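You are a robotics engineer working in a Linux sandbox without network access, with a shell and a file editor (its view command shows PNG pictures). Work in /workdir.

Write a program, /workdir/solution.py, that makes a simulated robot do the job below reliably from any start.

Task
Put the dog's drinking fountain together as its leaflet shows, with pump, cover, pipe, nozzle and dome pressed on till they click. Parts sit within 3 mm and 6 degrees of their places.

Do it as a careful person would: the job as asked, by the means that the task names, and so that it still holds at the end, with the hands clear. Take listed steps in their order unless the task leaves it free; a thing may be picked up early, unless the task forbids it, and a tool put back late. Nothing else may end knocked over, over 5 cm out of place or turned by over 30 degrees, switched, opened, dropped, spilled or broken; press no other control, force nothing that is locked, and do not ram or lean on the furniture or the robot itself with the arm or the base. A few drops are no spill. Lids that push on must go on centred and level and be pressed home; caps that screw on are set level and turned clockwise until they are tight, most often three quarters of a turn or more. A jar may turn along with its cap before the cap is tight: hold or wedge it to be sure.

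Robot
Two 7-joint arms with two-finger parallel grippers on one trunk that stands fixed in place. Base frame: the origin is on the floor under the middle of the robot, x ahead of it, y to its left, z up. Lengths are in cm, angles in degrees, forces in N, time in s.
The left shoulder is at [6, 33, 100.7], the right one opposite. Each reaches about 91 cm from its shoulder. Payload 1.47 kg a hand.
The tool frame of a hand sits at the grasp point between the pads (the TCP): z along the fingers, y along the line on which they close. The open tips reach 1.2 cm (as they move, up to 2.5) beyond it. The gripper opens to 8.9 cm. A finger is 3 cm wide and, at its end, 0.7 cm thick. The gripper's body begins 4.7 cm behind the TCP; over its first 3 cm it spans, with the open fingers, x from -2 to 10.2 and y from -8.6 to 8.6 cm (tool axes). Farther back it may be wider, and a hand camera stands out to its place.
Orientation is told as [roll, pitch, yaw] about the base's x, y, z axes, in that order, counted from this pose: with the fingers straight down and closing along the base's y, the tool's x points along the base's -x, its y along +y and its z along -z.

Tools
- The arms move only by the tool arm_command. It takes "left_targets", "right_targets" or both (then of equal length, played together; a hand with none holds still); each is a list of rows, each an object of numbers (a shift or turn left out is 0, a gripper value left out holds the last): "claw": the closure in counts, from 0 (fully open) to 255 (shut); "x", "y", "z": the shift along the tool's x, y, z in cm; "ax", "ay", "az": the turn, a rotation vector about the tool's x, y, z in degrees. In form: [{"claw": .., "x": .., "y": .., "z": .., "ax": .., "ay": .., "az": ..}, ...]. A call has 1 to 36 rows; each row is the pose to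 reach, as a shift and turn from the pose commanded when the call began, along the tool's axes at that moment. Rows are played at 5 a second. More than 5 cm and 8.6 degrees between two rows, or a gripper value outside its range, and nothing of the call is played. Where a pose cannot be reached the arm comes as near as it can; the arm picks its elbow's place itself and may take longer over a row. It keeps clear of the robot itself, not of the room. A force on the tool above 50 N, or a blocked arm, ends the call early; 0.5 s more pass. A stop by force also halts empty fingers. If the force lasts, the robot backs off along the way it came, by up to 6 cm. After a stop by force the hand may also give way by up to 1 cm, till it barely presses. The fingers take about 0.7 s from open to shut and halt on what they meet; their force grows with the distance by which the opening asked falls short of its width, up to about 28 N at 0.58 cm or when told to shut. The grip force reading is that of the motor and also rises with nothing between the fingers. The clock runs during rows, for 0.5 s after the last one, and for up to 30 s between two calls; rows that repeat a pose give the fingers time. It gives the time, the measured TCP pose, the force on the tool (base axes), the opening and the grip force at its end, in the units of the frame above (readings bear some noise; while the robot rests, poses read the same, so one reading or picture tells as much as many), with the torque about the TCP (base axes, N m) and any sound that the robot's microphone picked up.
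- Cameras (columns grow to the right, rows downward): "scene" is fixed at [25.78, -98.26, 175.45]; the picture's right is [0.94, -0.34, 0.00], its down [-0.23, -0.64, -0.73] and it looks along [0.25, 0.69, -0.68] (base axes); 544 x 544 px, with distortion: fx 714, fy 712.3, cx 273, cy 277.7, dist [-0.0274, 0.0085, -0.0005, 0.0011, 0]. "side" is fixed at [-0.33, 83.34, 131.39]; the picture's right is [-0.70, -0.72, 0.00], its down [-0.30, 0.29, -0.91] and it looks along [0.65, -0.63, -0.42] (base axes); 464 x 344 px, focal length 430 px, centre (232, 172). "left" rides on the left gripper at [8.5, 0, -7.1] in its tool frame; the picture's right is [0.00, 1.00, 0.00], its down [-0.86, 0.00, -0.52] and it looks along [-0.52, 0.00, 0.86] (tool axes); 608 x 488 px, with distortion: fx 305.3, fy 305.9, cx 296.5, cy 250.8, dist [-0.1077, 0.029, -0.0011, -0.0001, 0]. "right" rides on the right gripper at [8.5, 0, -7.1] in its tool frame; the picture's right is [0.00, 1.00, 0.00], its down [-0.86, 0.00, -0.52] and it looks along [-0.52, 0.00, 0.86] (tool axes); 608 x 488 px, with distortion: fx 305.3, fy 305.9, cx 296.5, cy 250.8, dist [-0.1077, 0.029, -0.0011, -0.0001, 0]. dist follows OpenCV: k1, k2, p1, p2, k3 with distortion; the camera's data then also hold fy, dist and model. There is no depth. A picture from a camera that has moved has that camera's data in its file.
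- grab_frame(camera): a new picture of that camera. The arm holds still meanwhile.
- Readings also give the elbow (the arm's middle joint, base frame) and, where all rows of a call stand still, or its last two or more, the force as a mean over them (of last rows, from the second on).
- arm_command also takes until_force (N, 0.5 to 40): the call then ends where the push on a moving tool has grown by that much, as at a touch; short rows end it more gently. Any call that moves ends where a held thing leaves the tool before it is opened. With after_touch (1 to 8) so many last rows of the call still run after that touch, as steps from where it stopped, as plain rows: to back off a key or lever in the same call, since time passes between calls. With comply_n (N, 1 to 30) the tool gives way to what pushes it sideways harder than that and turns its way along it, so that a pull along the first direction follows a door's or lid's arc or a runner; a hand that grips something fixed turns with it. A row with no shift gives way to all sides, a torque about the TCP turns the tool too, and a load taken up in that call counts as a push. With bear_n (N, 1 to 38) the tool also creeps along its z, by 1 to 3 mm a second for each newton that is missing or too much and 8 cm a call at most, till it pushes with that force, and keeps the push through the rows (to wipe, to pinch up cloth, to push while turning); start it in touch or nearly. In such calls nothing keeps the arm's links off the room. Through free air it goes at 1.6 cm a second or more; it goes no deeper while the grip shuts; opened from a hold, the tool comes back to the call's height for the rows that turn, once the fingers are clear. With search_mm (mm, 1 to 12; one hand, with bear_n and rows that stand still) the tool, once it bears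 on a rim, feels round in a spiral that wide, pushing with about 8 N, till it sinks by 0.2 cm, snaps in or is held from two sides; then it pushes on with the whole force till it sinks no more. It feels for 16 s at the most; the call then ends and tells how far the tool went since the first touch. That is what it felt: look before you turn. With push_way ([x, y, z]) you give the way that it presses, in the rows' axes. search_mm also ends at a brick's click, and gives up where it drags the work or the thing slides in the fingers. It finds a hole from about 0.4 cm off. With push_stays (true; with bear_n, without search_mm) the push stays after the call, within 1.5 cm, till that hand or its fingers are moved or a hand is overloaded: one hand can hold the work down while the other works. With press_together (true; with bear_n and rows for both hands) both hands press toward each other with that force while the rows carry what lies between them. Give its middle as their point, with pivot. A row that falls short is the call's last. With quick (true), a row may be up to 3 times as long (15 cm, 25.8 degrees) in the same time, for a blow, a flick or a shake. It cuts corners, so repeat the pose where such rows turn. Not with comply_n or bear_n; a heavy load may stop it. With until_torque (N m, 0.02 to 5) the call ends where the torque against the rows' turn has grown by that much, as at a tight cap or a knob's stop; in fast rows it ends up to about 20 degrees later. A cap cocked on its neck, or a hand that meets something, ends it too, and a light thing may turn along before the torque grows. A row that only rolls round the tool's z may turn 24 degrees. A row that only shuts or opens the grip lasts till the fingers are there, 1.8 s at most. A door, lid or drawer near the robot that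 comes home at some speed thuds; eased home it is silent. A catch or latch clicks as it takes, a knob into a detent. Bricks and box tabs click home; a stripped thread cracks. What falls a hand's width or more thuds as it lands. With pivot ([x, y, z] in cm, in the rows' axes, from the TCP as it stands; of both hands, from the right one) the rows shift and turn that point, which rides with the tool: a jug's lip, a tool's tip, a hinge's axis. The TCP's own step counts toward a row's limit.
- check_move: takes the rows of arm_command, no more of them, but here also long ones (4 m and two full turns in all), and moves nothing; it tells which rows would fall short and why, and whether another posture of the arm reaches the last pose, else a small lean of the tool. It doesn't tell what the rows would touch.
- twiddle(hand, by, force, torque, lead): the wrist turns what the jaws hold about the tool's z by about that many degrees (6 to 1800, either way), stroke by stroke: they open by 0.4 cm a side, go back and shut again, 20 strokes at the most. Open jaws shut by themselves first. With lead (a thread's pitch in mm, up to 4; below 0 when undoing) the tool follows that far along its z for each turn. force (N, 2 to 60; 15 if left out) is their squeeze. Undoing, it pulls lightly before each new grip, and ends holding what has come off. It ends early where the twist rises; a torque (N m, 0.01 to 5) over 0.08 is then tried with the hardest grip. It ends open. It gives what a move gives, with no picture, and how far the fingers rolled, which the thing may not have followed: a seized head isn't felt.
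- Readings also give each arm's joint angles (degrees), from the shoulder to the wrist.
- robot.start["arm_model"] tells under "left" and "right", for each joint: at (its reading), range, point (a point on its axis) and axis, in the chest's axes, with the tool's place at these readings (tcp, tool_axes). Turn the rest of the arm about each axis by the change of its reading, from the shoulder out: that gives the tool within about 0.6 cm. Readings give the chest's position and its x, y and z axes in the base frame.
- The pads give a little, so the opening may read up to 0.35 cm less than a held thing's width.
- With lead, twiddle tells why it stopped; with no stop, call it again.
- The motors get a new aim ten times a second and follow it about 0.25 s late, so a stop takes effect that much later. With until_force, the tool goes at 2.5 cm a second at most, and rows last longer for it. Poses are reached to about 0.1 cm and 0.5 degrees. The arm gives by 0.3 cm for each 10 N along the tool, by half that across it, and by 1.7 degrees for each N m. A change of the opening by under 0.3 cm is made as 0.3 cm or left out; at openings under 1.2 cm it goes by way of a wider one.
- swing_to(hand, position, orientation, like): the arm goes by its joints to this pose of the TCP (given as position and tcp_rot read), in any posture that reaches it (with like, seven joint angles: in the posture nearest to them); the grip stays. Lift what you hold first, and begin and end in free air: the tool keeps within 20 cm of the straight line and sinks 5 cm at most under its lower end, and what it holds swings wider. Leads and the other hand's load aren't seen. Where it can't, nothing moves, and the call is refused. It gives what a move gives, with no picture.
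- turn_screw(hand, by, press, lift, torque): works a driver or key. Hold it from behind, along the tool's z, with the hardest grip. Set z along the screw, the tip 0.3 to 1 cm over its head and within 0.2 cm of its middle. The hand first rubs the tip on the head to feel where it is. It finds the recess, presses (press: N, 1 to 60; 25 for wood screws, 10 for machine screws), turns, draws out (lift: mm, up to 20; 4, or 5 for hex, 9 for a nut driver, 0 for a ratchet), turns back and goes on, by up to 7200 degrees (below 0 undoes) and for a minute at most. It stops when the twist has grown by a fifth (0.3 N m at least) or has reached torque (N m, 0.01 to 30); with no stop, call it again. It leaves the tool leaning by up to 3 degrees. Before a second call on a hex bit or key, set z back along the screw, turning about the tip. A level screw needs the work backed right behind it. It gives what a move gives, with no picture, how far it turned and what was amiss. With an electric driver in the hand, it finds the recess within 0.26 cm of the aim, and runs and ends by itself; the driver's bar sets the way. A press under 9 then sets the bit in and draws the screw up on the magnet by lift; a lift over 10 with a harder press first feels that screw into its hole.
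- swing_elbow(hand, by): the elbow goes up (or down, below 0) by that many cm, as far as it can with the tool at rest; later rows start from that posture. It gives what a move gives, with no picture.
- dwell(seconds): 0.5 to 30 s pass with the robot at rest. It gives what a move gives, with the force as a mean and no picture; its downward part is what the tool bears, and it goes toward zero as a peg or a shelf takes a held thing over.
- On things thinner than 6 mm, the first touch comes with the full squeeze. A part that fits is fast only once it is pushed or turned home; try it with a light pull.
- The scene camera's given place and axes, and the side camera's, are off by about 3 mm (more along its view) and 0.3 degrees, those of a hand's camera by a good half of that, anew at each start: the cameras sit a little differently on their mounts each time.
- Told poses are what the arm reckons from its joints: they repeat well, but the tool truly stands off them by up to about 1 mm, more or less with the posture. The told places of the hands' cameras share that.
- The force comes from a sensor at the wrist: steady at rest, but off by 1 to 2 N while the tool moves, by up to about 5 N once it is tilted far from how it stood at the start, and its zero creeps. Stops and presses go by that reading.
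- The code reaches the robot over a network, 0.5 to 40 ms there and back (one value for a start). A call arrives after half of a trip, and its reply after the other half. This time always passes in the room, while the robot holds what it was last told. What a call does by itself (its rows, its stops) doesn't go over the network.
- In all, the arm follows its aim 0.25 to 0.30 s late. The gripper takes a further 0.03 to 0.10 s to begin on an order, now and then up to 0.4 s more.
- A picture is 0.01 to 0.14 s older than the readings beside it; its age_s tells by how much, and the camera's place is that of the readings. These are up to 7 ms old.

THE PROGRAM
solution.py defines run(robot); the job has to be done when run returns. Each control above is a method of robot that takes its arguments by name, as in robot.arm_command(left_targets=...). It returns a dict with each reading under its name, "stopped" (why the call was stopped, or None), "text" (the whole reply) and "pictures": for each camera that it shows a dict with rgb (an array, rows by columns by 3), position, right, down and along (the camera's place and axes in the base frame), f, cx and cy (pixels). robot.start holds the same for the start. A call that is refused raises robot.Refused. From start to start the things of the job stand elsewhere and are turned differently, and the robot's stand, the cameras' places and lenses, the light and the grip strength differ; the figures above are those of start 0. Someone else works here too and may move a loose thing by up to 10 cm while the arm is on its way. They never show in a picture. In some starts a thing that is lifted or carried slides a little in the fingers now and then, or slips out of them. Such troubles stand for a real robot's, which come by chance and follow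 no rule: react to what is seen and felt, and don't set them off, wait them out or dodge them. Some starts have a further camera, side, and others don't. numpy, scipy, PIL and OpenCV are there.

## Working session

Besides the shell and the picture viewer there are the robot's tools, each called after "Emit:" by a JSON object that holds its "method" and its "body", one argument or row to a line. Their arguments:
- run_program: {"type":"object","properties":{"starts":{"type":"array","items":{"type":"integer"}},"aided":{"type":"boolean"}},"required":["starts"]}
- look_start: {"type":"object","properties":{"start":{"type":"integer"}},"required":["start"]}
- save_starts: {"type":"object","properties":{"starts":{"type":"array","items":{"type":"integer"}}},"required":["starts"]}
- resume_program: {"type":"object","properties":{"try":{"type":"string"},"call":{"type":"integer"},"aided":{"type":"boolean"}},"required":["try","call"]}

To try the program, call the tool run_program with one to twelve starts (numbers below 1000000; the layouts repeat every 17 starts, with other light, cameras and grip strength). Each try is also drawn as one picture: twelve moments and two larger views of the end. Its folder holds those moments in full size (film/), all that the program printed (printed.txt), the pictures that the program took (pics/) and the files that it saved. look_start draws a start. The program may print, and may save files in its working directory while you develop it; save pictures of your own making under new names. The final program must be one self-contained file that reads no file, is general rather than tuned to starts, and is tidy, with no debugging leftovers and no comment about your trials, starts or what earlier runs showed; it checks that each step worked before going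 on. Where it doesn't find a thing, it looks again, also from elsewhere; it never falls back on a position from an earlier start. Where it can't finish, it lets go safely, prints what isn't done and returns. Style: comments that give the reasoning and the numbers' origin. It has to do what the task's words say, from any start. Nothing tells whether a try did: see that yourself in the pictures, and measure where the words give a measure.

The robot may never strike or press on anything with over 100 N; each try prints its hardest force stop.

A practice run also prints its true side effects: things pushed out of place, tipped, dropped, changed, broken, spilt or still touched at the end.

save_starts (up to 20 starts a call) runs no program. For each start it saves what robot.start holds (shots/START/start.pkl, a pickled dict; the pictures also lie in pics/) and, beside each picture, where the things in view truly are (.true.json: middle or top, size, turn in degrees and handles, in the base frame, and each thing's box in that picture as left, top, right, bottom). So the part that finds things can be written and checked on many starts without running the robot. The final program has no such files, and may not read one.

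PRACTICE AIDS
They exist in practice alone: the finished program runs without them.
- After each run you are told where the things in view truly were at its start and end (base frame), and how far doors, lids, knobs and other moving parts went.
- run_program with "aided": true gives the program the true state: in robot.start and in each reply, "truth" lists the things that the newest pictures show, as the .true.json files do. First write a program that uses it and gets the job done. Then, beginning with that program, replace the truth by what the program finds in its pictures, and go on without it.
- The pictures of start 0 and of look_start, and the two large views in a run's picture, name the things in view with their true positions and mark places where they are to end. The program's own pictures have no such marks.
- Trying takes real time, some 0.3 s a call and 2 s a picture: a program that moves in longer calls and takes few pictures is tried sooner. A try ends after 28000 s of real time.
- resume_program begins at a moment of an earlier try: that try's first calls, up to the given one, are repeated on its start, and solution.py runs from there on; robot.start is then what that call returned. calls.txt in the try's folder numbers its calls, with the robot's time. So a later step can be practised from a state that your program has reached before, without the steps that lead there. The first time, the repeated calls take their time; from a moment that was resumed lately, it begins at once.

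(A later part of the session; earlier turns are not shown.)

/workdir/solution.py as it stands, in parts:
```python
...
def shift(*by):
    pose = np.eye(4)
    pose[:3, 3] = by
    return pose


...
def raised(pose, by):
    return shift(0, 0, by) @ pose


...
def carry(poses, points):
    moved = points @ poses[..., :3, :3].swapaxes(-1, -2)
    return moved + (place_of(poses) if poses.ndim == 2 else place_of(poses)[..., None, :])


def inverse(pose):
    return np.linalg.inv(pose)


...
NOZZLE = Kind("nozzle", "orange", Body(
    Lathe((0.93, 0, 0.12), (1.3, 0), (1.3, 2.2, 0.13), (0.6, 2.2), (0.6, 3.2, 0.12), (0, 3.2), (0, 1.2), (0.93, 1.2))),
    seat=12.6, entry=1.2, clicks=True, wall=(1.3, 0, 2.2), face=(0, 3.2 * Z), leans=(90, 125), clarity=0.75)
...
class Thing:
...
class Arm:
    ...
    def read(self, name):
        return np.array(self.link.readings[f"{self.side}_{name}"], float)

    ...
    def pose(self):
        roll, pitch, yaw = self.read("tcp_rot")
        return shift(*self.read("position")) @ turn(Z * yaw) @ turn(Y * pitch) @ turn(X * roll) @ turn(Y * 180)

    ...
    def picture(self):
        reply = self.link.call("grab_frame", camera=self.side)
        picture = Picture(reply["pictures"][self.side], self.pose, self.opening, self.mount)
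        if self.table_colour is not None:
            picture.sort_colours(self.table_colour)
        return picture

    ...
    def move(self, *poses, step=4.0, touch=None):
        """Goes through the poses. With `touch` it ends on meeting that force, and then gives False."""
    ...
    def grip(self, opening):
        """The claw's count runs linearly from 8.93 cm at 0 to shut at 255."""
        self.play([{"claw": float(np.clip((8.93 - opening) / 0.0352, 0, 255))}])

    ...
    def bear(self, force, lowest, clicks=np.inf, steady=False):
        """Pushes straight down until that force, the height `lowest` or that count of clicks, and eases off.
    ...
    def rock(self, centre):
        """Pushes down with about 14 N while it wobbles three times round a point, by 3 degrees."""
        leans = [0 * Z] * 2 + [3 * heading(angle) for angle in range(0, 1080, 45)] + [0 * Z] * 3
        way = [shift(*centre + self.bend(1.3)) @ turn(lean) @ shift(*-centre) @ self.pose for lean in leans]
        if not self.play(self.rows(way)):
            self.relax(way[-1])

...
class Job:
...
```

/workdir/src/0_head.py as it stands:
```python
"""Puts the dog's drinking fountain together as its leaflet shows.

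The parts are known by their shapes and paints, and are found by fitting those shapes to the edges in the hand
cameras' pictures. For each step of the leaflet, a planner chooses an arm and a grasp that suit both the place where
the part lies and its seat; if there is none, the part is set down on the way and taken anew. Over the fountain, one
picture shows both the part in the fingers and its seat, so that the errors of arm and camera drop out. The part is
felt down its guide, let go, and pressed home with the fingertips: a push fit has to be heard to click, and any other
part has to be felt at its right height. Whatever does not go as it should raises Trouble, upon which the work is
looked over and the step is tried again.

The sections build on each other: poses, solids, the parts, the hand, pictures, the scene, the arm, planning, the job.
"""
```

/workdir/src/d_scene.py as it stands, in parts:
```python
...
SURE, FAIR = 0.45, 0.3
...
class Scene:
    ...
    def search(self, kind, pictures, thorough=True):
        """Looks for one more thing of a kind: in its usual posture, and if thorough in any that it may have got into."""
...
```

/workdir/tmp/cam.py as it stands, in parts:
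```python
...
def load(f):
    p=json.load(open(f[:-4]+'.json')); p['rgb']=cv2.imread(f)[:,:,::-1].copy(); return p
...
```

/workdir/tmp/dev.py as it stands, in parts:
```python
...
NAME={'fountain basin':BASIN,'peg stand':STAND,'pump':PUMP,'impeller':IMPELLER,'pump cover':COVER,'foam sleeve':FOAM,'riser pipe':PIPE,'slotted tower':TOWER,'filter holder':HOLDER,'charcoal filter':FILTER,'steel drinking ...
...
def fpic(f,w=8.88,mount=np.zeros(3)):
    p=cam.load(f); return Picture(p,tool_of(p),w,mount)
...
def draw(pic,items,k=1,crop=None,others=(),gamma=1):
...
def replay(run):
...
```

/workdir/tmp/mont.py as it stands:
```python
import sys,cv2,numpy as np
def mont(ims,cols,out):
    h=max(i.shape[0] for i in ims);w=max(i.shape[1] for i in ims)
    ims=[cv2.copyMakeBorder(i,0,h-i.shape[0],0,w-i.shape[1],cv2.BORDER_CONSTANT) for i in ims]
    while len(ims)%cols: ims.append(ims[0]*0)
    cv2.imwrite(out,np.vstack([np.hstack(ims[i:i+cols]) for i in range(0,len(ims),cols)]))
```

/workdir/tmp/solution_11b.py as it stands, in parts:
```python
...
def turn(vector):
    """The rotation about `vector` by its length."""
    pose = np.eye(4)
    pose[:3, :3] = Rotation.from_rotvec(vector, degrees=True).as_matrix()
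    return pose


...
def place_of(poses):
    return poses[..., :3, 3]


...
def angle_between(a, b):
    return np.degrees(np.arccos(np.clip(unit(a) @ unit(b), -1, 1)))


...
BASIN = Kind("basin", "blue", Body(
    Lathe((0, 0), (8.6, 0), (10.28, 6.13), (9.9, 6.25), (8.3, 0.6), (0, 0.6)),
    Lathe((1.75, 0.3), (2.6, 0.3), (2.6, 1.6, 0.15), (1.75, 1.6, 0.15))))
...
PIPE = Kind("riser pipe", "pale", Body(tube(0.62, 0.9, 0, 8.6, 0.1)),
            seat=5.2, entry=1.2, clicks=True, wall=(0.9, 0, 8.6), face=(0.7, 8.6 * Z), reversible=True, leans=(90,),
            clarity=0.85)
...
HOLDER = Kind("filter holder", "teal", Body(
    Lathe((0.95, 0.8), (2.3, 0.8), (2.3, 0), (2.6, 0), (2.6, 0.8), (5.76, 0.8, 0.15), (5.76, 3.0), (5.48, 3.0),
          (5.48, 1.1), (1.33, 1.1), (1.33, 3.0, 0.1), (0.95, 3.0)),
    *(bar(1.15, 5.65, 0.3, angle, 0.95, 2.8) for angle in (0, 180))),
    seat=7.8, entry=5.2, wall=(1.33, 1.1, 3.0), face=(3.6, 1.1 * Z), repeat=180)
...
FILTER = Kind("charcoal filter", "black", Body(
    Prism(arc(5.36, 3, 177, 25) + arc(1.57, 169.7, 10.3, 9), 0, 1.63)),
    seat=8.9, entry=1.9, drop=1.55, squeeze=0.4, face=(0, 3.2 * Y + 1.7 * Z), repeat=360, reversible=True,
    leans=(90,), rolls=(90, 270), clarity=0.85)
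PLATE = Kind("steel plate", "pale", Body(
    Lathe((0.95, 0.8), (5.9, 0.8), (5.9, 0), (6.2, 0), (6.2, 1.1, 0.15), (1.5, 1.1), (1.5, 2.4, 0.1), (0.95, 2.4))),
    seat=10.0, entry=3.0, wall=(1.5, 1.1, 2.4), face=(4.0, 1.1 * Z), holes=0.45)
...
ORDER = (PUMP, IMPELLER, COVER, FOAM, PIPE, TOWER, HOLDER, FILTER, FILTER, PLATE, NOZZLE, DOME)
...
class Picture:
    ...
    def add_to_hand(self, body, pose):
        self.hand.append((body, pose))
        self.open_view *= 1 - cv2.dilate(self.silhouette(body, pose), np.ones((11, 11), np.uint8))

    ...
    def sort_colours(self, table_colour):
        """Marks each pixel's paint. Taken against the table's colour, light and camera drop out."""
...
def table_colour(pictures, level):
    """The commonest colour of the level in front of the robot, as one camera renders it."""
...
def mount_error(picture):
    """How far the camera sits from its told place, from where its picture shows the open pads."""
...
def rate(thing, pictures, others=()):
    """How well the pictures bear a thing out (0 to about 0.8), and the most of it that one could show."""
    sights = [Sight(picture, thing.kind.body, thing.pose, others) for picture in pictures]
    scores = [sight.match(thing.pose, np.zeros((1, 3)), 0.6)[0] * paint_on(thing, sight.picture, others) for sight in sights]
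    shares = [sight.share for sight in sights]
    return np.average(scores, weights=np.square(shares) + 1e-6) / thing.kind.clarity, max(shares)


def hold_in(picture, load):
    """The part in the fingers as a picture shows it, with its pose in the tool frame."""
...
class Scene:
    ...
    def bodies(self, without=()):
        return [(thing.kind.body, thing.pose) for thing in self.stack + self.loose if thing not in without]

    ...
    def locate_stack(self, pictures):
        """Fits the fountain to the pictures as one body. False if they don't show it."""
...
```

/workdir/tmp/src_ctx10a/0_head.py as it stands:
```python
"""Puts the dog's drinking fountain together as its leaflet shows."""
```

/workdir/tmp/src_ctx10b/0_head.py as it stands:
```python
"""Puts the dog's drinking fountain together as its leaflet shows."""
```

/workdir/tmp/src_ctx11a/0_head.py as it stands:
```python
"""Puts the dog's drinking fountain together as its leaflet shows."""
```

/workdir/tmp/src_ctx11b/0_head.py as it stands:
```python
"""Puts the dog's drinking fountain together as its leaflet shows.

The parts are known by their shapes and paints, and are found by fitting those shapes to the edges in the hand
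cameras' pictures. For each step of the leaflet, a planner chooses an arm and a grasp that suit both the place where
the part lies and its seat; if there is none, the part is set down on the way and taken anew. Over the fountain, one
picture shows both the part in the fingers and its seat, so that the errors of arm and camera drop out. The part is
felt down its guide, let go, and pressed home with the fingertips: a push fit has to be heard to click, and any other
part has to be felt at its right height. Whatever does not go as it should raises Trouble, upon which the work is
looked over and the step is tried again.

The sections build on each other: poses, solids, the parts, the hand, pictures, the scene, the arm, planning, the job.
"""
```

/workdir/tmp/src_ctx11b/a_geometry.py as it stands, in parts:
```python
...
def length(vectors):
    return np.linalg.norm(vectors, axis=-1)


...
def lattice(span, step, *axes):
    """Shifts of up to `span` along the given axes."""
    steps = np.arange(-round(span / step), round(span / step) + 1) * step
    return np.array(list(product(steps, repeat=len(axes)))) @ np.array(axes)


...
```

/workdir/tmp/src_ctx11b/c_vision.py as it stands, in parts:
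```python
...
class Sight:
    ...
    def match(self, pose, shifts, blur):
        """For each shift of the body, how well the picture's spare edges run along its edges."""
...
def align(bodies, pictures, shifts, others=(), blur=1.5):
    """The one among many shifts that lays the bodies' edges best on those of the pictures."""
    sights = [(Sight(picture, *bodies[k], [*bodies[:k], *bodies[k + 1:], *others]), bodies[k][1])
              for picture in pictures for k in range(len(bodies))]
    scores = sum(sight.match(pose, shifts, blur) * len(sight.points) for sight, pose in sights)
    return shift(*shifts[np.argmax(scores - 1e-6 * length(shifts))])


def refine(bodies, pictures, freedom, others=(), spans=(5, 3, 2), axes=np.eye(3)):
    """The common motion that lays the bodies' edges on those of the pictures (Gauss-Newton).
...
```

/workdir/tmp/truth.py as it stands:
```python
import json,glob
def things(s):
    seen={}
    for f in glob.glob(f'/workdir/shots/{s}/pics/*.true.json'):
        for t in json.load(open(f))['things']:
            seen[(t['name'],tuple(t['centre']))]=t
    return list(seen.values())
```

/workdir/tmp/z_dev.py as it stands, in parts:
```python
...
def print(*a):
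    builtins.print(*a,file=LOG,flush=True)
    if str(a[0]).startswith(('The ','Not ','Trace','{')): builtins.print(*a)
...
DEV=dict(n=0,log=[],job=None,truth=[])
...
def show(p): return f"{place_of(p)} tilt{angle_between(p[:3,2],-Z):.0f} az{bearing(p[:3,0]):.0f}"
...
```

```bash
cd /workdir; cat > tmp/m.py <<'EOF'
import sys,cv2,numpy as np,glob
run=sys.argv[1]; ims=[]
for n in sys.argv[2:]:
    f=glob.glob(f'/workdir/runs/{run}/pics/{int(n):03d}_*.png')[0]
    im=cv2.imread(f)[130:450,140:460]; im=cv2.resize(im,None,fx=1.4,fy=1.4,interpolation=cv2.INTER_CUBIC)
    cv2.putText(im,n,(5,20),0,.7,(0,255,255),2); ims.append(im)
while len(ims)%3: ims.append(ims[0]*0)
cv2.imwrite('/workdir/tmp/o.png',np.vstack([np.hstack(ims[i:i+3]) for i in range(0,len(ims),3)]))
EOF
python3 tmp/m.py 029_start155 505 508 514 518 589 592; cat runs/029_start155/pics/518_left.json; cat tmp/z_bench.py | cut -c1-220; cat tmp/dev.py | cut -c1-220
```

```text
{"position": [69.96, 19.04, 91.75], "right": [1.0, -0.0018, -0.0037], "down": [0.0029, -0.3217, 0.9468], "along": [-0.0029, -0.9468, -0.3217], "f": 305.3, "cx": 296.5, "cy": 250.8, "fy": 305.9, "dist": [-0.1077, 0.029, -0.0011, -0.0001, 0], "model": "radial", "age_s": 0.033}
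def rep(arm,p0,f0,tag,t0):
    o=arm.link.readings
    builtins.print(f"{tag} d{place_of(arm.pose)-place_of(p0)} r{rotation_of(arm.pose@inverse(p0))} F{(arm.read('ft_force')-f0).round(1)} dt{o['t']-t0:.1f} clicks {arm.link.clicks} {o['stopped']}")
def bench(job):
    arm=job.arms[0]; p0=arm.pose; f0=arm.read('ft_force'); inward=-heading(arm.azimuth(p0)); builtins.print('inward',inward,show(p0))
    def push(n,rows,share,tag,trim=np.eye(4)):
        t0=arm.link.readings['t']; way=unit(inward*share-Z)@arm.pose[:3,:3]
        try: arm.play(arm.rows([trim@arm.pose])*rows,bear_n=n,push_way=[float(x) for x in way])
        except Trouble as e: builtins.print(e)
        rep(arm,p0,f0,f'{tag} {n}',t0)
    def again():
        arm.move(raised(p0,1)); rep(arm,p0,f0,'up',0); arm.sink(raised(p0,-1)); rep(arm,p0,f0,'touch',0)
    for n in (8,14,20,26,32,38,38): push(n,3,0.15,'staged')
    for n in (20,1,1): push(n,3,0.15,'ease')
    again()
    for n in (8,14,20,26,32,38,38):
        back=turn(0.7*rotation_of(p0@inverse(arm.pose))); trim=shift(*place_of(arm.pose)+0.02*(arm.read('ft_force')-f0)*(1,1,0)-0.7*(place_of(arm.pose)-place_of(p0))*(1,1,0))@back@shift(*-place_of(arm.pose))
        push(n,3,0.15,'trimmed',trim)
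    push(1,6,0.15,'ease')
    again()
    push(38,12,0.15,'long'); push(1,6,0.15,'ease')
    again()
    push(38,12,0.08,'long .08'); push(1,6,0.08,'ease')
    arm.move(raised(p0,2))
import os; os.environ["OPENBLAS_NUM_THREADS"]="1"
import sys,glob,pickle,json,cv2,numpy as np
sys.path.insert(0,'/workdir/tmp')
from mont import mont
from truth import things
import cam
exec(''.join(open(f).read() for f in sorted(glob.glob('/workdir/src/[a-y]_*.py'))))
NAME={'fountain basin':BASIN,'peg stand':STAND,'pump':PUMP,'impeller':IMPELLER,'pump cover':COVER,'foam sleeve':FOAM,'riser pipe':PIPE,'slotted tower':TOWER,'filter holder':HOLDER,'charcoal filter':FILTER,'steel drinking
def true_pose(t):
    k=NAME[t['name']]; c=np.array(t['centre'],float)
    if t['tilt']>3: R=turn(Z*t['yaw'])@turn(Y*t['tilt'])
    else: R=turn(Z*t['yaw'])
    m=k.body.middle.copy()
    if k is STAND: m[2]=1.9
    P=shift(*c)@R@shift(*-m)
    if t['tilt']<=3: P[2,3]=t['foot_top_z'][0]
    return P
def tool_of(p):
    A=np.array([p['right'],p['down'],p['along']]); L=np.array([[0,1,0],[-.855,0,-.519],[-.519,0,.855]])
    R=Rotation.from_matrix(A.T@L).as_matrix(); T=np.eye(4); T[:3,:3]=R; T[:3,3]=np.array(p['position'])-R@[8.5,0,-7.1]; return T
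def fpic(f,w=8.88,mount=np.zeros(3)):
    p=cam.load(f); return Picture(p,tool_of(p),w,mount)
def spic(d,mount=np.zeros(3)):
    T=np.eye(4); T[:3,:3]=d['R']; T[:3,3]=d['P']; return Picture(d['pic'],T,d['w'],mount)
def draw(pic,items,k=1,crop=None,others=(),gamma=1):
    im=cv2.resize((255*(pic.rgb[:,:,::-1]/255)**gamma).astype(np.uint8),None,fx=k,fy=k,interpolation=cv2.INTER_CUBIC)
    for body,pose in items:
        s=Sight(pic,body,pose,others)
        for (u,v),w in zip(pic.project(carry(pose,s.points)),s.weights):
            cv2.circle(im,(int((u+.5)*k*16-8),int((v+.5)*k*16-8)),12,(0,0,255) if w==1 else (255,0,255),-1,cv2.LINE_AA,4)
    if crop is not None:
        c,r=crop; u,v=((pic.project(c)+.5)*k).astype(int); im=cv2.copyMakeBorder(im,r,r,r,r,cv2.BORDER_CONSTANT); u=min(max(u,0),im.shape[1]-2*r); v=min(max(v,0),im.shape[0]-2*r); im=im[v:v+2*r,u:u+2*r].copy()
    return im
np.set_printoptions(precision=2,suppress=True,linewidth=170)
KINDS={k.name:k for k in NAME.values()}
def replay(run):
    "get(n) -> (picture, scene, load, truth) for a dev run"
    L=pickle.load(open(f'/workdir/runs/{run}/log.pkl','rb')); F=[f for f in sorted(glob.glob(f'/workdir/runs/{run}/pics/*.png'),key=lambda f:int(os.path.basename(f).split('_')[0])) if not os.path.basename(f).startswith('
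    assert len(F)==len(L),(len(F),len(L))
    cal={}
    for h,o in (('left',0),('right',3)):
        ps=[Picture(cam.load(F[k]),L[k]['tool'],L[k]['w'],np.zeros(3)) for k in range(o,o+3)]
        cal[h]=np.median([mount_error(p) for p in ps],0),table_colour(ps,74)
    def get(n):
        d=L[n-1]; p=Picture(cam.load(F[n-1]),d['tool'],d['w'],cal[d['side']][0]); p.sort_colours(cal[d['side']][1])
        sc=Scene(d['level']); mk=lambda l:[Thing(KINDS[k],q.copy()) for k,q in l]; sc.stack,sc.loose=mk(d['stack']),mk(d['loose'])
        return p,sc,(mk(d['load']) or [None])[0],d['truth']
    get.L=L
    return get
```

View /workdir/tmp/o.png

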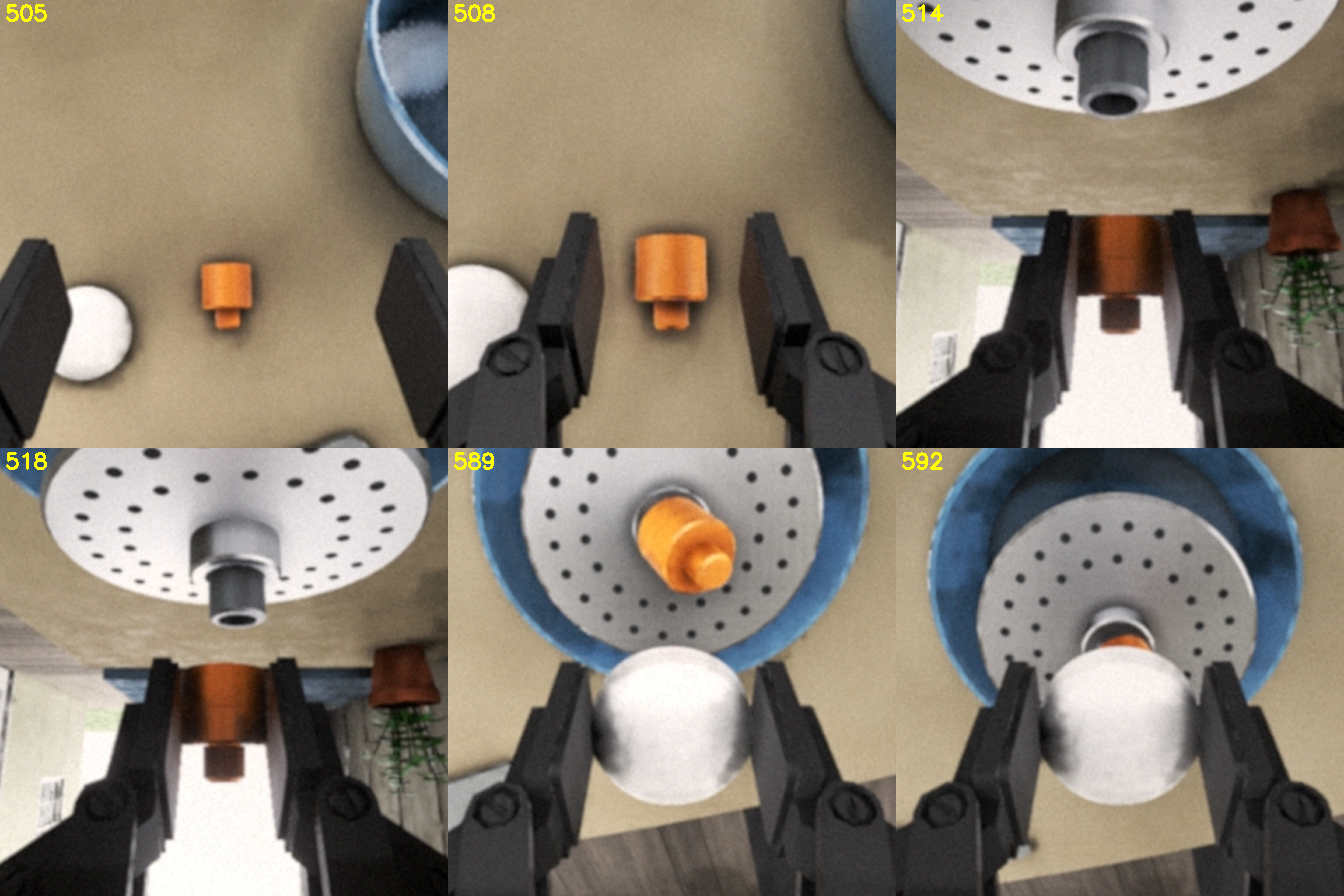

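```bash
cd /workdir; cat > tmp/z_b2.py <<'EOF'

def state(arm,tag):
    arm.picture(); T={t['name']:t for t in DEV['truth']}; o=''
    for n in ('riser pipe','nozzle'):
        if n in T: o+=f" {n} {np.array(T[n]['centre'])} tilt{T[n]['tilt']} yaw{T[n]['yaw']}"
    builtins.print(tag,o,'| tool',show(arm.pose),arm.read('tcp_rot'),'F',arm.read('ft_force'),'w',arm.opening,arm.read('grip_force'),'clicks',arm.link.clicks)
    return T
def _run(robot):
    job=Job(robot); arm=job.arms[0]
    T=state(arm,'touch'); c=np.array(T['nozzle']['centre']); arm.load=Thing(NOZZLE,inverse(arm.pose)@shift(*c-1.6*Z))
    arm.bear(13,0,1); state(arm,'bear')
    arm.rock(carry(arm.pose@arm.load.pose,0.6*Z)); state(arm,'rock')
    arm.grip(3.7); arm.load=None; state(arm,'open')
    arm.move(raised(arm.pose,4),step=1.5); state(arm,'up')
EOF
cat src/0_head.py src/[a-y]_*.py tmp/z_dev.py tmp/z_b2.py > solution.py
```

```text
(no output)
```

Emit:
{"method": "resume_program", "body": {
  "try": "029_start155",
  "call": 474,
  "aided": true
}}

```text
start 155: the program ran to its end; ended at 744 s after 14 calls; force stops 0; side effects: none; picture: runs/030_start155/film.png
truly, at the start (base frame, cm): fountain basin middle [70.6, 6.5, 77.1], turned -9.0 degrees; impeller middle [53.9, 6.0, 75.3], turned -154.0 degrees; foam sleeve middle [50.9, -21.2, 75.7], turned 32.0 degrees; slotted tower middle [84.2, 28.8, 78.0], turned -155.0 degrees; filter holder middle [68.0, 46.9, 75.5], turned 157.0 degrees; charcoal filter middle [61.4, -13.7, 74.9], turned 97.0 degrees; charcoal filter middle [59.2, -37.7, 74.9], turned -101.0 degrees; steel drinking plate middle [76.1, -14.5, 75.2], turned 74.0 degrees; pump middle [79.6, -30.0, 75.6], turned 47.0 degrees; pump cover middle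 [48.4, -4.3, 75.6], turned 135.0 degrees; riser pipe middle [49.4, 30.2, 79.1], turned -83.0 degrees; nozzle middle [62.2, 26.6, 75.3], turned 169.0 degrees; splash dome middle [61.9, 34.5, 75.0], turned 161.0 degrees; peg stand middle [49.4, 30.2, 75.9], turned -83.0 degrees
truly, at the end (base frame, cm): fountain basin middle [70.6, 6.5, 77.1], turned -9.0 degrees; impeller middle [70.7, 6.5, 77.5], turned -137.0 degrees; foam sleeve middle [70.6, 6.5, 77.3], turned 61.0 degrees; slotted tower middle [70.6, 6.5, 78.6], turned -169.0 degrees; filter holder middle [70.6, 6.5, 83.3], turned 137.0 degrees; charcoal filter middle [68.6, 4.3, 83.7], turned 139.0 degrees; charcoal filter middle [72.5, 8.6, 83.7], turned -42.0 degrees; steel drinking plate middle [70.6, 6.5, 85.2], turned 85.0 degrees; pump middle [70.6, 6.5, 76.2], turned 75.0 degrees; pump cover middle [70.6, 6.5, 78.8], turned 165.0 degrees; riser pipe middle [70.6, 6.5, 83.5], turned -94.0 degrees; nozzle middle [70.1, 6.2, 89.1], turned 88.0 degrees; splash dome middle [61.9, 34.5, 75.0], turned 161.0 degrees; fountain leaflet middle [101.4, 7.0, 87.3], turned -90.0 degrees; peg stand middle [49.4, 30.2, 75.9], turned -83.0 degrees
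touch  riser pipe [70.6  6.5 83.5] tilt0 yaw-94.0 nozzle [70.1  6.4 89.4] tilt1 yaw90.0 | tool [70.    8.07 90.25] tilt40 az90 [  0.3 -39.9 -90.4] F [ 0.1 -0.9  1.4] w 2.6 24.6 clicks 0
bear  riser pipe [70.6  6.5 83.5] tilt0 yaw-94.0 nozzle [70.1  6.2 89.4] tilt1 yaw90.0 | tool [69.97  7.97 90.22] tilt40 az90 [  0.2 -40.3 -90.5] F [ 0.2 -1.1  1.1] w 2.6 24.8 clicks 0
rock  riser pipe [70.6  6.5 83.5] tilt0 yaw-94.0 nozzle [70.1  6.2 89.4] tilt5 yaw90.0 | tool [69.99  7.95 90.17] tilt41 az89 [  1.6 -40.8 -91.4] F [ 0.2 -0.8  1.1] w 2.6 24.5 clicks 0
open  riser pipe [70.6  6.5 83.5] tilt0 yaw-94.0 nozzle [70.1  6.2 89.1] tilt21 yaw88.0 | tool [69.97  7.95 90.19] tilt41 az89 [  1.6 -40.8 -91.3] F [ 0.2 -0.9  0.7] w 3.72 0.0 clicks 0
up  riser pipe [70.6  6.5 83.5] tilt0 yaw-94.0 nozzle [70.1  6.2 89.1] tilt21 yaw88.0 | tool [69.97  7.93 94.13] tilt41 az89 [  1.6 -40.8 -91.4] F [ 0.2 -1.2  0.4] w 3.72 0.1 clicks 0
{'grab_frame': 5.9, 'arm_command': 130.9} real 137 cpu 3 mounts [array([0., 0., 0.]), array([0., 0., 0.])] level 74.0
```

```bash
cd /workdir; cp tmp/solution_11b.py solution.py; cat > tmp/t90.py <<'EOF'
from dev import *
R='/workdir/runs/029_start155/pics/'
ps=[fpic(R+f'{n:03d}_left.png',8.88) for n in (7,9,12)]
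mount=np.median([mount_error(p) for p in ps],0); tab=table_colour(ps,74); print(mount,tab)
def get(n,w):
    p=fpic(R+f'{n:03d}_left.png',w,mount); p.sort_colours(tab); return p
def scene():
    sc=Scene(74); b=shift(70.6,6.5,74); sc.stack=[Thing(BASIN,b)]
    for k in ORDER[:10]:
        yaw={HOLDER:138,FILTER:139 if sc.stack[-1].kind is HOLDER else -42}.get(k,0)
        sc.stack.append(Thing(k,raised(b,k.seat)@turn(Z*yaw)))
    return sc
if __name__=='__main__':
  tool=shift(70,8.07,90.25)@turn(Z*-90.4)@turn(Y*-39.9)@turn(X*.3)@turn(Y*180)
  true=inverse(tool)@shift(70.1,6.4,87.8)
  sc=scene(); load=Thing(NOZZLE,true); pics=[]; ims=[]
  for n in (514,518):
    p=get(n,2.6); l=hold_in(p,load); print(n,place_of(p.tool),'hold',l.score,(p.tool@l.pose-p.tool@true)[:3,3],angle_between((p.tool@l.pose)[:3,2],Z)); load=l
    p.add_to_hand(NOZZLE.body,p.tool@l.pose); pics.append(p)
    print('  basin true',rate(Thing(BASIN,shift(70.6,6.5,74)),pics,scene().bodies()[1:]))
    print(sc.locate_stack(pics),sc.stack[0].score,place_of(sc.stack[0].pose))
    ims.append(draw(p,[(t.kind.body,t.pose) for t in sc.stack if t.kind in (BASIN,PIPE,PLATE)]+[(NOZZLE.body,p.tool@l.pose)],1))
  mont(ims,2,'tmp/o.png')
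EOF
python3 tmp/t90.py
```

```text
[ 0.03 -0.13 -0.05] [291.72 244.48 178.52]
514 [70.56  4.64 92.42] hold 0.5370970114911596 [-0.06  0.04 -0.12] 0.4576296860858186
  basin true (np.float64(0.13132359731232482), np.float64(0.12171052631578948))
True 0.4724181075569344 [70.    6.46 74.  ]
518 [69.94  7.96 91.77] hold 0.547368701261299 [-0.06  0.04 -0.12] 0.4478263748087279
  basin true (np.float64(0.22429189611228295), np.float64(0.23026315789473684))
True 0.44397293105281377 [70.    6.47 74.  ]
```

View /workdir/tmp/o.png

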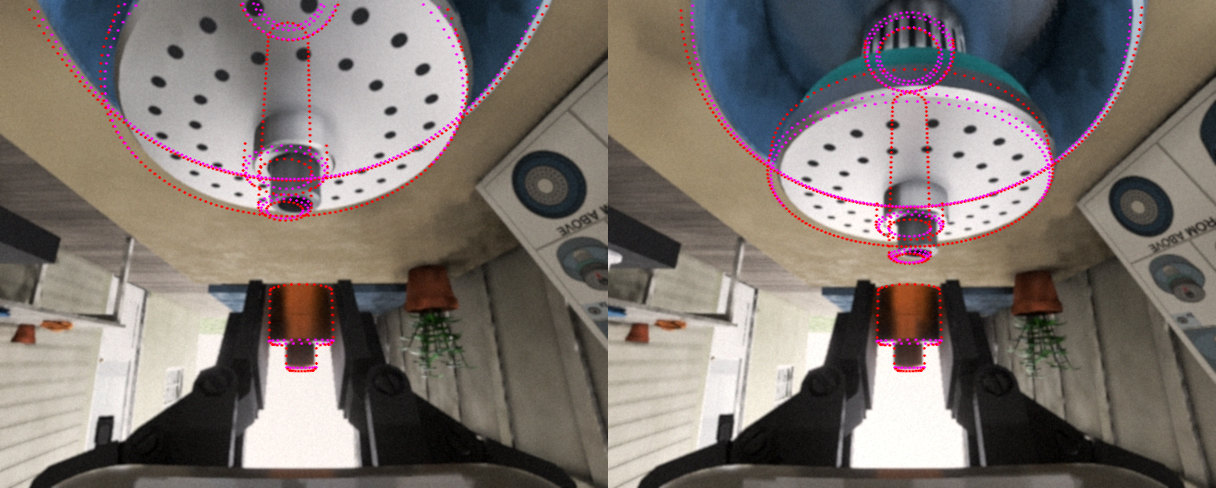

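```bash
cd /workdir; cat > tmp/t91.py <<'EOF'
import glob,re
for f in sorted(glob.glob('/workdir/runs/02[2-8]_*/log.txt')):
    L=open(f).read().split('\n'); kind=None; o=[]
    for l in L:
        m=re.match(r'ROUTE (.*?) (left|right).*tilt(\d+).*-> (seat)?',l)
        if m: kind=m[1]
        if kind=='nozzle':
            if l.startswith(' pic'): tilt=re.search(r'tilt(\d+)',l)[1]
            if l.startswith('  stack'): st=re.search(r'(\d\.\d\d).*top (.*?) a',l); st=st and (st[1],st[2])
            if l.startswith('  hold'): h=l.split(' e')[-1].split(' a')[0]
            if 'INSERT' in l: o.append(f"t{tilt} st{st} hold{h} I{l.split()[1][0]}{l.split()[2]}")
            if 'FEEL' in l: o.append(' '.join(l.split()[:3]))
    if o: print(f.split('/')[-2],' | '.join(o))
EOF
python3 tmp/t91.py | cut -c1-230
```

```text
022_start34 t50 st('0.71', 'e[0.07 0.07 0.03]') hold[0.03 0.09 0.06] ITh0.39 | FEEL 0.18 clicks=4
022_start35 t33 st('0.65', 'e[0.02 0.05 0.06]') hold[-0.01  0.03 -0.08] ITh0.01
022_start37 t50 st('0.72', 'e[-0.1   0.06  0.02]') hold[-0.03  0.06 -0.09] ITh0.36 | FEEL 0.06 clicks=4
022_start38 t60 st('0.68', 'e[-0.26 -0.18  0.05]') hold[-0.07 -0.04  0.16] ITh0.46 | FEEL -0.07 clicks=4
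022_start40 t50 st('0.70', 'e[-0.13  0.02  0.03]') hold[-0.03 -0.01 -0.09] ITh0.27 | FEEL 0.08 clicks=4
022_start41 t40 st('0.69', 'e[-0.15  0.07 -0.07]') hold[-0.05  0.06 -0.17] ITh-0.07
022_start42 t50 st('0.70', 'e[0.02 0.05 0.06]') hold[ 0.08  0.06 -0.31] ITh0.17 | FEEL 0.09 clicks=4
022_start44 t50 st('0.70', 'e[-0.14 -0.06  0.03]') hold[-0.1   0.02  0.01] ITh0.26 | FEEL -0.00 clicks=4
022_start49 t60 st('0.71', 'e[-0.17  0.03  0.06]') hold[-0.01  0.02 -0.02] ITh0.29 | FEEL -0.02 clicks=4
023_start53 t10 st('0.66', 'e[ 0.03  0.18 -0.04]') hold[-0.06  0.18 -0.02] ITh0.45 | FEEL 0.07 clicks=4
023_start58 t40 st('0.74', 'e[-0.15  0.04  0.04]') hold[-0.02 -0.    0.02] ITh-0.10
023_start60 t33 st('0.67', 'e[-0.09  0.1   0.04]') hold[-0.03  0.06  0.01] ITh-0.08
025_start103 t33 st('0.64', 'e[-0.    0.15 -0.01]') hold[0.01 0.11 0.01] ITh0.06
025_start104 t40 st('0.56', 'e[-0.02  0.17  0.05]') hold[-0.13  0.03  0.11] ITh0.49 | FEEL 0.07 clicks=4
025_start105 t60 st('0.72', 'e[-0.21 -0.04  0.02]') hold[-0.09 -0.08 -0.01] ITh0.58 | FEEL 0.07 clicks=4
025_start110 t60 st('0.69', 'e[-0.11 -0.07  0.16]') hold[-0.16  0.08  0.49] ITh0.29
025_start111 t10 st('0.67', 'e[-0.   -0.11  0.04]') hold[-0.03 -0.03  0.02] ITh0.05
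025_start112 t60 st('0.72', 'e[-0.12  0.19 -0.05]') hold[ 0.01  0.09 -0.01] ITh0.01 | FEEL 0.00 clicks=4
025_start113 t60 st('0.74', 'e[-0.08  0.01  0.06]') hold[-0.06 -0.    0.28] ITh0.58 | FEEL 0.09 clicks=4
025_start114 t60 st('0.72', 'e[-0.15  0.17  0.03]') hold[ 0.    0.11 -0.26] ITh-0.11 | FEEL 0.16 clicks=4
025_start115 t60 st('0.72', 'e[-0.02 -0.02  0.01]') hold[ 0.09 -0.06 -0.08] ITh-0.07 | FEEL 0.15 clicks=4
025_start116 t60 st('0.71', 'e[-0.18 -0.03  0.12]') hold[-0.01  0.08  0.04] ITh0.24 | FEEL 0.01 clicks=4
025_start117 t60 st('0.72', 'e[-0.25 -0.07  0.04]') hold[-0.1  -0.06  0.05] ITh-0.04
025_start118 t60 st('0.66', 'e[-0.03  0.11  0.07]') hold[0.06 0.06 0.05] ITh-0.02
026_start122 t60 st('0.70', 'e[-0.06  0.12  0.06]') hold[ 0.02  0.08 -0.06] ITh0.22 | FEEL 0.02 clicks=4
026_start124 t33 st('0.64', 'e[-0.19 -0.01 -0.06]') hold[-0.14 -0.07 -0.06] ITh-0.03
026_start126 t33 st('0.69', 'e[-0.11  0.05 -0.01]') hold[-0.06  0.03 -0.25] ITh0.17 | FEEL -0.02 clicks=4
026_start130 t60 st('0.73', 'e[ 0.05  0.08 -0.02]') hold[ 0.08  0.08 -0.21] ITh-0.10
027_start134 t60 st('0.71', 'e[-0.05  0.11 -0.  ]') hold[-0.04  0.06 -0.05] ITh-0.08
027_start136 t60 st('0.75', 'e[-0.12 -0.02 -0.02]') hold[-0.08 -0.05 -0.08] ITh0.40 | FEEL 0.17 clicks=4
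027_start138 t60 st('0.75', 'e[-0.01  0.    0.03]') hold[ 0.04  0.   -0.05] ITh-0.08
027_start139 t60 st('0.73', 'e[-0.17  0.07  0.03]') hold[-0.13 -0.    0.  ] ITh-0.03
027_start141 t60 st('0.74', 'e[-0.12 -0.02 -0.01]') hold[ 0.03 -0.01 -0.28] ITh0.11 | FEEL -0.03 clicks=4
027_start142 t60 st('0.70', 'e[-0.11 -0.07 -0.05]') hold[-0.03 -0.11 -0.15] ITh0.28 | FEEL 0.11 clicks=4
027_start144 t33 st('0.65', 'e[-0.06 -0.05  0.07]') hold[-0.04  0.08  0.1 ] ITh0.03
028_start133 t60 st('0.72', 'e[-0.08 -0.04  0.04]') hold[-0.02 -0.05 -0.07] ITh-0.07
028_start135 t0 st('0.61', 'e[0.02 0.04 0.01]') hold[-0.11  0.02  0.04] ITh-0.03
028_start146 t10 st('0.65', 'e[ 0.02 -0.04 -0.03]') hold[-0.04  0.07 -0.07] ITh0.35 | FEEL 0.05 clicks=4
028_start147 t60 st('0.75', 'e[-0.21 -0.03  0.01]') hold[-0.09 -0.01 -0.14] ITh-0.03 | FEEL 0.12 clicks=4
028_start148 t60 st('0.70', 'e[-0.14  0.16 -0.01]') hold[ 0.08  0.04 -0.2 ] ITh0.16 | FEEL 0.11 clicks=4
028_start150 t60 st('0.71', 'e[-0.13 -0.1   0.01]') hold[-0.02 -0.01 -0.13] ITh-0.10 | FEEL -0.02 clicks=4
028_start151 t60 st('0.73', 'e[-0.17  0.01  0.01]') hold[-0.04  0.01 -0.08] ITh0.39 | FEEL 0.03 clicks=4
028_start152 t60 st('0.72', 'e[-0.26 -0.04 -0.05]') hold[-0.12 -0.01 -0.17] ITh-0.16
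```

```bash
cd /workdir; cat > tmp/t92.py <<'EOF'
import glob,re,collections
H=collections.defaultdict(list); F=collections.defaultdict(list); S=collections.defaultdict(list)
for f in sorted(glob.glob('/workdir/runs/02[1-8]_*/log.txt')):
    kind=None; fe=[]
    for l in open(f).read().split('\n')+['ROUTE end left']:
        m=re.match(r'ROUTE (.*?) (left|right)',l)
        if m:
            if len(fe)>1 and kind: F[kind].append((f.split('/')[-2],fe))
            kind=m[1]; fe=[]
        if 'INSERT' in l: H[kind,l.split()[1]].append(float(l.split()[2][1:]))
        if 'FEEL' in l: fe.append(' '.join(l.split()[1:3]))
        m=re.match(r'  stack (\w+) (\S+).*top e\[(.*?)\]',l)
        if m:
            e=[float(x) for x in m[3].split()]; S[kind].append(((e[0]**2+e[1]**2)**.5,float(m[2]),f.split('/')[-2]))
for k,v in H.items(): print(k,len(v),sorted(v)[-8:] if k[1]=='True' else sorted(v)[:12])
for k,v in F.items(): print(k,v)
for k,v in S.items(): print(k,len(v),[(round(a,2),b,c) for a,b,c in sorted(v)[-3:]],'lowest score',sorted(b for a,b,c in v)[:3])
EOF
python3 tmp/t92.py | cut -c1-600
```

```text
('pump', 'True') 73 [0.17, 0.17, 0.17, 0.17, 0.21, 0.21, 0.66, 0.67]
('impeller', 'True') 62 [0.37, 0.37, 0.38, 0.4, 0.4, 0.4, 0.42, 0.48]
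('pump cover', 'True') 60 [0.17, 0.17, 0.18, 0.18, 0.18, 0.2, 0.22, 0.39]
('riser pipe', 'True') 60 [0.16, 0.16, 0.17, 0.18, 0.18, 0.18, 0.19, 0.36]
('slotted tower', 'True') 55 [0.7, 0.71, 0.74, 0.76, 0.77, 0.82, 0.82, 0.84]
('filter holder', 'True') 55 [0.06, 0.06, 0.09, 0.09, 0.15, 0.18, 0.9, 3.21]
('charcoal filter', 'True') 105 [1.5, 1.5, 1.54, 1.54, 1.58, 1.6, 1.64, 1.78]
('steel plate', 'True') 47 [0.03, 0.03, 0.04, 0.04, 0.06, 0.06, 0.22, 2.47]
('nozzle', 'False') 1 [1.34]
('nozzle', 'True') 45 [0.39, 0.39, 0.4, 0.45, 0.46, 0.49, 0.58, 0.58]
('dome', 'True') 42 [0.2, 0.2, 0.2, 0.2, 0.2, 0.21, 0.27, 2.01]
('dome', 'False') 13 [1.23, 1.41, 1.44, 1.49, 1.5, 2.32, 2.33, 2.41, 2.43, 2.47, 2.48, 2.5]
('steel plate', 'False') 1 [2.54]
('pump', 'False') 9 [1.14, 1.14, 1.17, 1.2, 1.2, 1.21, 1.26, 1.39, 1.39]
('charcoal filter', 'False') 2 [2.47, 2.57]
('riser pipe', 'False') 27 [1.57, 1.57, 1.59, 1.6, 1.61, 1.61, 1.62, 1.62, 1.63, 1.63, 1.63, 1.63]
('filter holder', 'False') 1 [5.26]
dome [('021_start26', ['0.18 clicks=4', '0.18 clicks=5']), ('026_start130', ['1.07 clicks=4', '-0.82 clicks=4'])]
charcoal filter [('022_start36', ['0.65 clicks=3', '0.64 clicks=3', '0.64 clicks=3']), ('026_start121', ['0.95 clicks=3', '0.95 clicks=3', '0.94 clicks=3']), ('026_start121', ['0.93 clicks=3', '0.93 clicks=3', '0.92 clicks=3']), ('027_start141', ['0.80 clicks=3', '0.78 clicks=3', '-0.05 clicks=3'])]
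foam sleeve [('025_start110', ['2.87 clicks=2', '2.85 clicks=2', '2.84 clicks=2']), ('026_start125', ['2.75 clicks=2', '2.76 clicks=2', '2.79 clicks=2'])]
pump 185 [(0.25, 0.47, '023_start52'), (0.26, 0.52, '025_start112'), (0.3, 0.47, '027_start137')] lowest score [0.32, 0.43, 0.43]
impeller 165 [(0.19, 0.7, '023_start55'), (0.19, 0.66, '023_start55'), (0.2, 0.44, '028_start149')] lowest score [0.43, 0.44, 0.47]
pump cover 153 [(0.25, 0.48, '027_start142'), (0.29, 0.48, '027_start142'), (0.36, 0.45, '025_start115')] lowest score [0.44, 0.45, 0.45]
foam sleeve 147 [(0.22, 0.7, '027_start138'), (0.23, 0.66, '027_start134'), (0.25, 0.51, '026_start121')] lowest score [0.43, 0.43, 0.44]
riser pipe 141 [(0.49, 0.64, '028_start148'), (0.58, 0.65, '027_start138'), (0.79, 0.66, '027_start138')] lowest score [0.5, 0.52, 0.52]
slotted tower 138 [(0.21, 0.72, '027_start138'), (0.22, 0.59, '028_start135'), (0.28, 0.76, '023_start62')] lowest score [0.59, 0.59, 0.59]
filter holder 120 [(0.24, 0.64, '022_start36'), (0.25, 0.68, '027_start134'), (0.25, 0.6, '027_start134')] lowest score [0.51, 0.53, 0.54]
charcoal filter 284 [(0.48, 0.58, '023_start60'), (0.65, 0.31, '022_start36'), (7.09, 0.32, '022_start36')] lowest score [0.31, 0.32, 0.47]
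steel plate 111 [(0.33, 0.66, '022_start49'), (0.34, 0.72, '025_start103'), (0.34, 0.73, '023_start58')] lowest score [0.54, 0.57, 0.6]
nozzle 125 [(0.3, 0.74, '028_start152'), (0.32, 0.68, '022_start38'), (0.41, 0.68, '022_start38')] lowest score [0.53, 0.56, 0.59]
dome 105 [(0.21, 0.63, '022_start42'), (0.22, 0.65, '022_start40'), (0.23, 0.62, '022_start42')] lowest score [0.58, 0.59, 0.61]
```

```bash
cd /workdir; cat > tmp/t93.py <<'EOF'
from dev import *
import re
from multiprocessing import Pool
def locate(self, pictures, mode):
    basin = self.stack[0]
    for span, step, blur in ((1.0, 0.12, 1.5), (12, 0.3, 3.0)):
        motion = align([(BASIN.body, basin.pose)], pictures, lattice(span, step, X, Y), self.bodies([basin]), blur)
        motion = refine([(BASIN.body, motion @ basin.pose)], pictures, [0.5, 0.5, 0, 0, 0, 0],
                        [(thing.kind.body, motion @ thing.pose) for thing in self.stack[1:]]) @ motion
        score, share = rate(Thing(BASIN, motion @ basin.pose), pictures, [(thing.kind.body, motion @ thing.pose) for thing in self.stack[1:]])
        if score > FAIR: break
    guides = [thing for thing in self.stack[1:] if thing.kind is not FILTER]
    guides = [thing for thing in guides if thing.kind is PIPE or thing in guides[-2:]] or [basin]
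    B=lambda ts,m:[(t.kind.body,m@t.pose) for t in ts]
    both=[t for t in self.stack if t is basin or t in guides]
    jump=align(B(both,motion),pictures,lattice(1.0,0.08,X,Y),B([t for t in self.stack if t not in both],motion))
    out=[]
    for m in (motion,jump@motion):
        if out and length(place_of(jump))<0.01: out.append(out[0]); break
        out.append(refine(B(guides,m),pictures,[0.1,0.1,0,0,0,0],B([t for t in self.stack if t not in guides],m))@m)
    return score,share,place_of(jump),out,guides
def one(run):
    L=open(f'/workdir/runs/{run}/log.txt').read().split('\n'); ns=[]
    for i,l in enumerate(L[:-2]):
        if l.startswith(' pic') and L[i+1].startswith('  hold') and L[i+2].startswith('  stack'): ns.append(int(l.split()[0][3:]))
    pairs=[n for n in ns if n+1 in ns and n-1 not in ns]; get=replay(run); res=[]
    for n in pairs:
        d=get.L[n-1]; along=(d['tool'][:3,:3]@[-.519,0,.855])[2]
        if along<-0.75 and not run.startswith('025'): continue
        pics=[]
        for k in (n,n+1):
            p,sc,load,T=get(k)
            l=hold_in(p,load); p.add_to_hand(l.kind.body,p.tool@l.pose); pics.append(p)
            score,share,jump,out,guides=locate(sc,pics,0)
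            g=guides[-1]; t=[t for t in T if NAME.get(t['name']) is g.kind]
            if not t: continue
            e=[(carry(m,g.middle)-t[0]['centre'])[:2] for m in out]
            print(run,k,k-n,l.kind.name.split()[-1],f'along{along:.2f} sc{score:.2f} sh{share:.2f} jump{jump[:2]} old{e[0]} new{e[1]}',flush=True)
            res.append((run,k,k-n,l.kind.name,along,score,share,jump,e))
    return res
if __name__=='__main__':
    runs=[f.split('/')[-2] for f in sorted(glob.glob('/workdir/runs/02[5-8]_*/log.pkl'))]
    with Pool(2) as P: R=sum(P.map(one,runs,1),[])
    pickle.dump(R,open('/workdir/tmp/t93.pkl','wb'))
EOF
(timeout 1700 python3 tmp/t93.py > tmp/t93.out 2>&1 &) ; sleep 240; wc -l tmp/t93.out; head -30 tmp/t93.out
```

```text
304 tmp/t93.out
025_start103 10 0 pump along-0.93 sc0.62 sh0.81 jump[0. 0.] old[-0.01 -0.21] new[-0.01 -0.21]
025_start103 11 1 pump along-0.93 sc0.64 sh0.81 jump[0. 0.] old[-0.01 -0.2 ] new[-0.01 -0.2 ]
025_start104 9 0 pump along-0.98 sc0.70 sh0.88 jump[0. 0.] old[-0.04 -0.06] new[-0.04 -0.06]
025_start103 14 0 impeller along-0.93 sc0.66 sh0.76 jump[0. 0.] old[-0.08  0.16] new[-0.08  0.16]
025_start103 15 1 impeller along-0.93 sc0.62 sh0.76 jump[0. 0.] old[-0.06  0.13] new[-0.06  0.13]
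025_start104 10 1 pump along-0.98 sc0.70 sh0.88 jump[0. 0.] old[-0.05 -0.07] new[-0.05 -0.07]
025_start103 18 0 cover along-0.93 sc0.62 sh0.74 jump[0. 0.] old[-0.05 -0.16] new[-0.05 -0.16]
025_start104 13 0 impeller along-0.85 sc0.56 sh0.72 jump[0. 0.] old[0.01 0.05] new[0.01 0.05]
025_start103 19 1 cover along-0.93 sc0.64 sh0.74 jump[0. 0.] old[-0.06 -0.16] new[-0.06 -0.16]
025_start104 14 1 impeller along-0.85 sc0.56 sh0.78 jump[-0.08  0.  ] old[-0.01  0.05] new[-0.02  0.05]
025_start103 26 0 sleeve along-0.93 sc0.63 sh0.61 jump[0. 0.] old[ 0.02 -0.19] new[ 0.02 -0.19]
025_start104 17 0 cover along-0.85 sc0.58 sh0.69 jump[0. 0.] old[-0.11  0.09] new[-0.11  0.09]
025_start103 27 1 sleeve along-0.93 sc0.63 sh0.75 jump[0. 0.] old[ 0.03 -0.18] new[ 0.03 -0.18]
025_start104 18 1 cover along-0.85 sc0.58 sh0.74 jump[0. 0.] old[-0.11  0.1 ] new[-0.11  0.1 ]
025_start103 30 0 pipe along-0.93 sc0.65 sh0.63 jump[0. 0.] old[-0.14  0.14] new[-0.14  0.14]
025_start104 21 0 sleeve along-0.93 sc0.61 sh0.59 jump[0. 0.] old[-0.01  0.04] new[-0.01  0.04]
025_start104 22 1 sleeve along-0.93 sc0.62 sh0.75 jump[0. 0.] old[-0.    0.04] new[-0.    0.04]
025_start103 31 1 pipe along-0.93 sc0.65 sh0.63 jump[0. 0.] old[-0.12  0.11] new[-0.12  0.11]
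025_start104 25 0 pipe along-0.93 sc0.64 sh0.63 jump[0. 0.] old[0.05 0.03] new[0.05 0.03]
025_start103 34 0 tower along-0.93 sc0.66 sh0.66 jump[0. 0.] old[-0.09  0.11] new[-0.09  0.11]
025_start104 26 1 pipe along-0.93 sc0.63 sh0.63 jump[0. 0.] old[0.05 0.05] new[0.05 0.05]
025_start103 35 1 tower along-0.93 sc0.65 sh0.66 jump[0. 0.] old[-0.09  0.11] new[-0.09  0.11]
025_start104 29 0 tower along-1.00 sc0.64 sh0.62 jump[0. 0.] old[0.01 0.04] new[0.01 0.04]
025_start103 43 0 holder along-0.93 sc0.61 sh0.32 jump[0.08 0.  ] old[-0.19  0.11] new[-0.19  0.11]
025_start104 30 1 tower along-1.00 sc0.65 sh0.62 jump[0. 0.] old[0.01 0.03] new[0.01 0.03]
025_start103 44 1 holder along-0.93 sc0.64 sh0.37 jump[0.08 0.  ] old[-0.19  0.11] new[-0.19  0.11]
025_start104 33 0 holder along-0.93 sc0.62 sh0.34 jump[0. 0.] old[0.01 0.09] new[0.01 0.09]
025_start103 55 0 filter along-0.85 sc0.59 sh0.26 jump[0. 0.] old[-0.1  0.2] new[-0.1  0.2]
025_start104 34 1 holder along-0.93 sc0.63 sh0.38 jump[0. 0.] old[0.02 0.09] new[0.02 0.09]
025_start103 56 1 filter along-0.85 sc0.62 sh0.34 jump[0. 0.] old[-0.08  0.13] new[-0.08  0.13]
```

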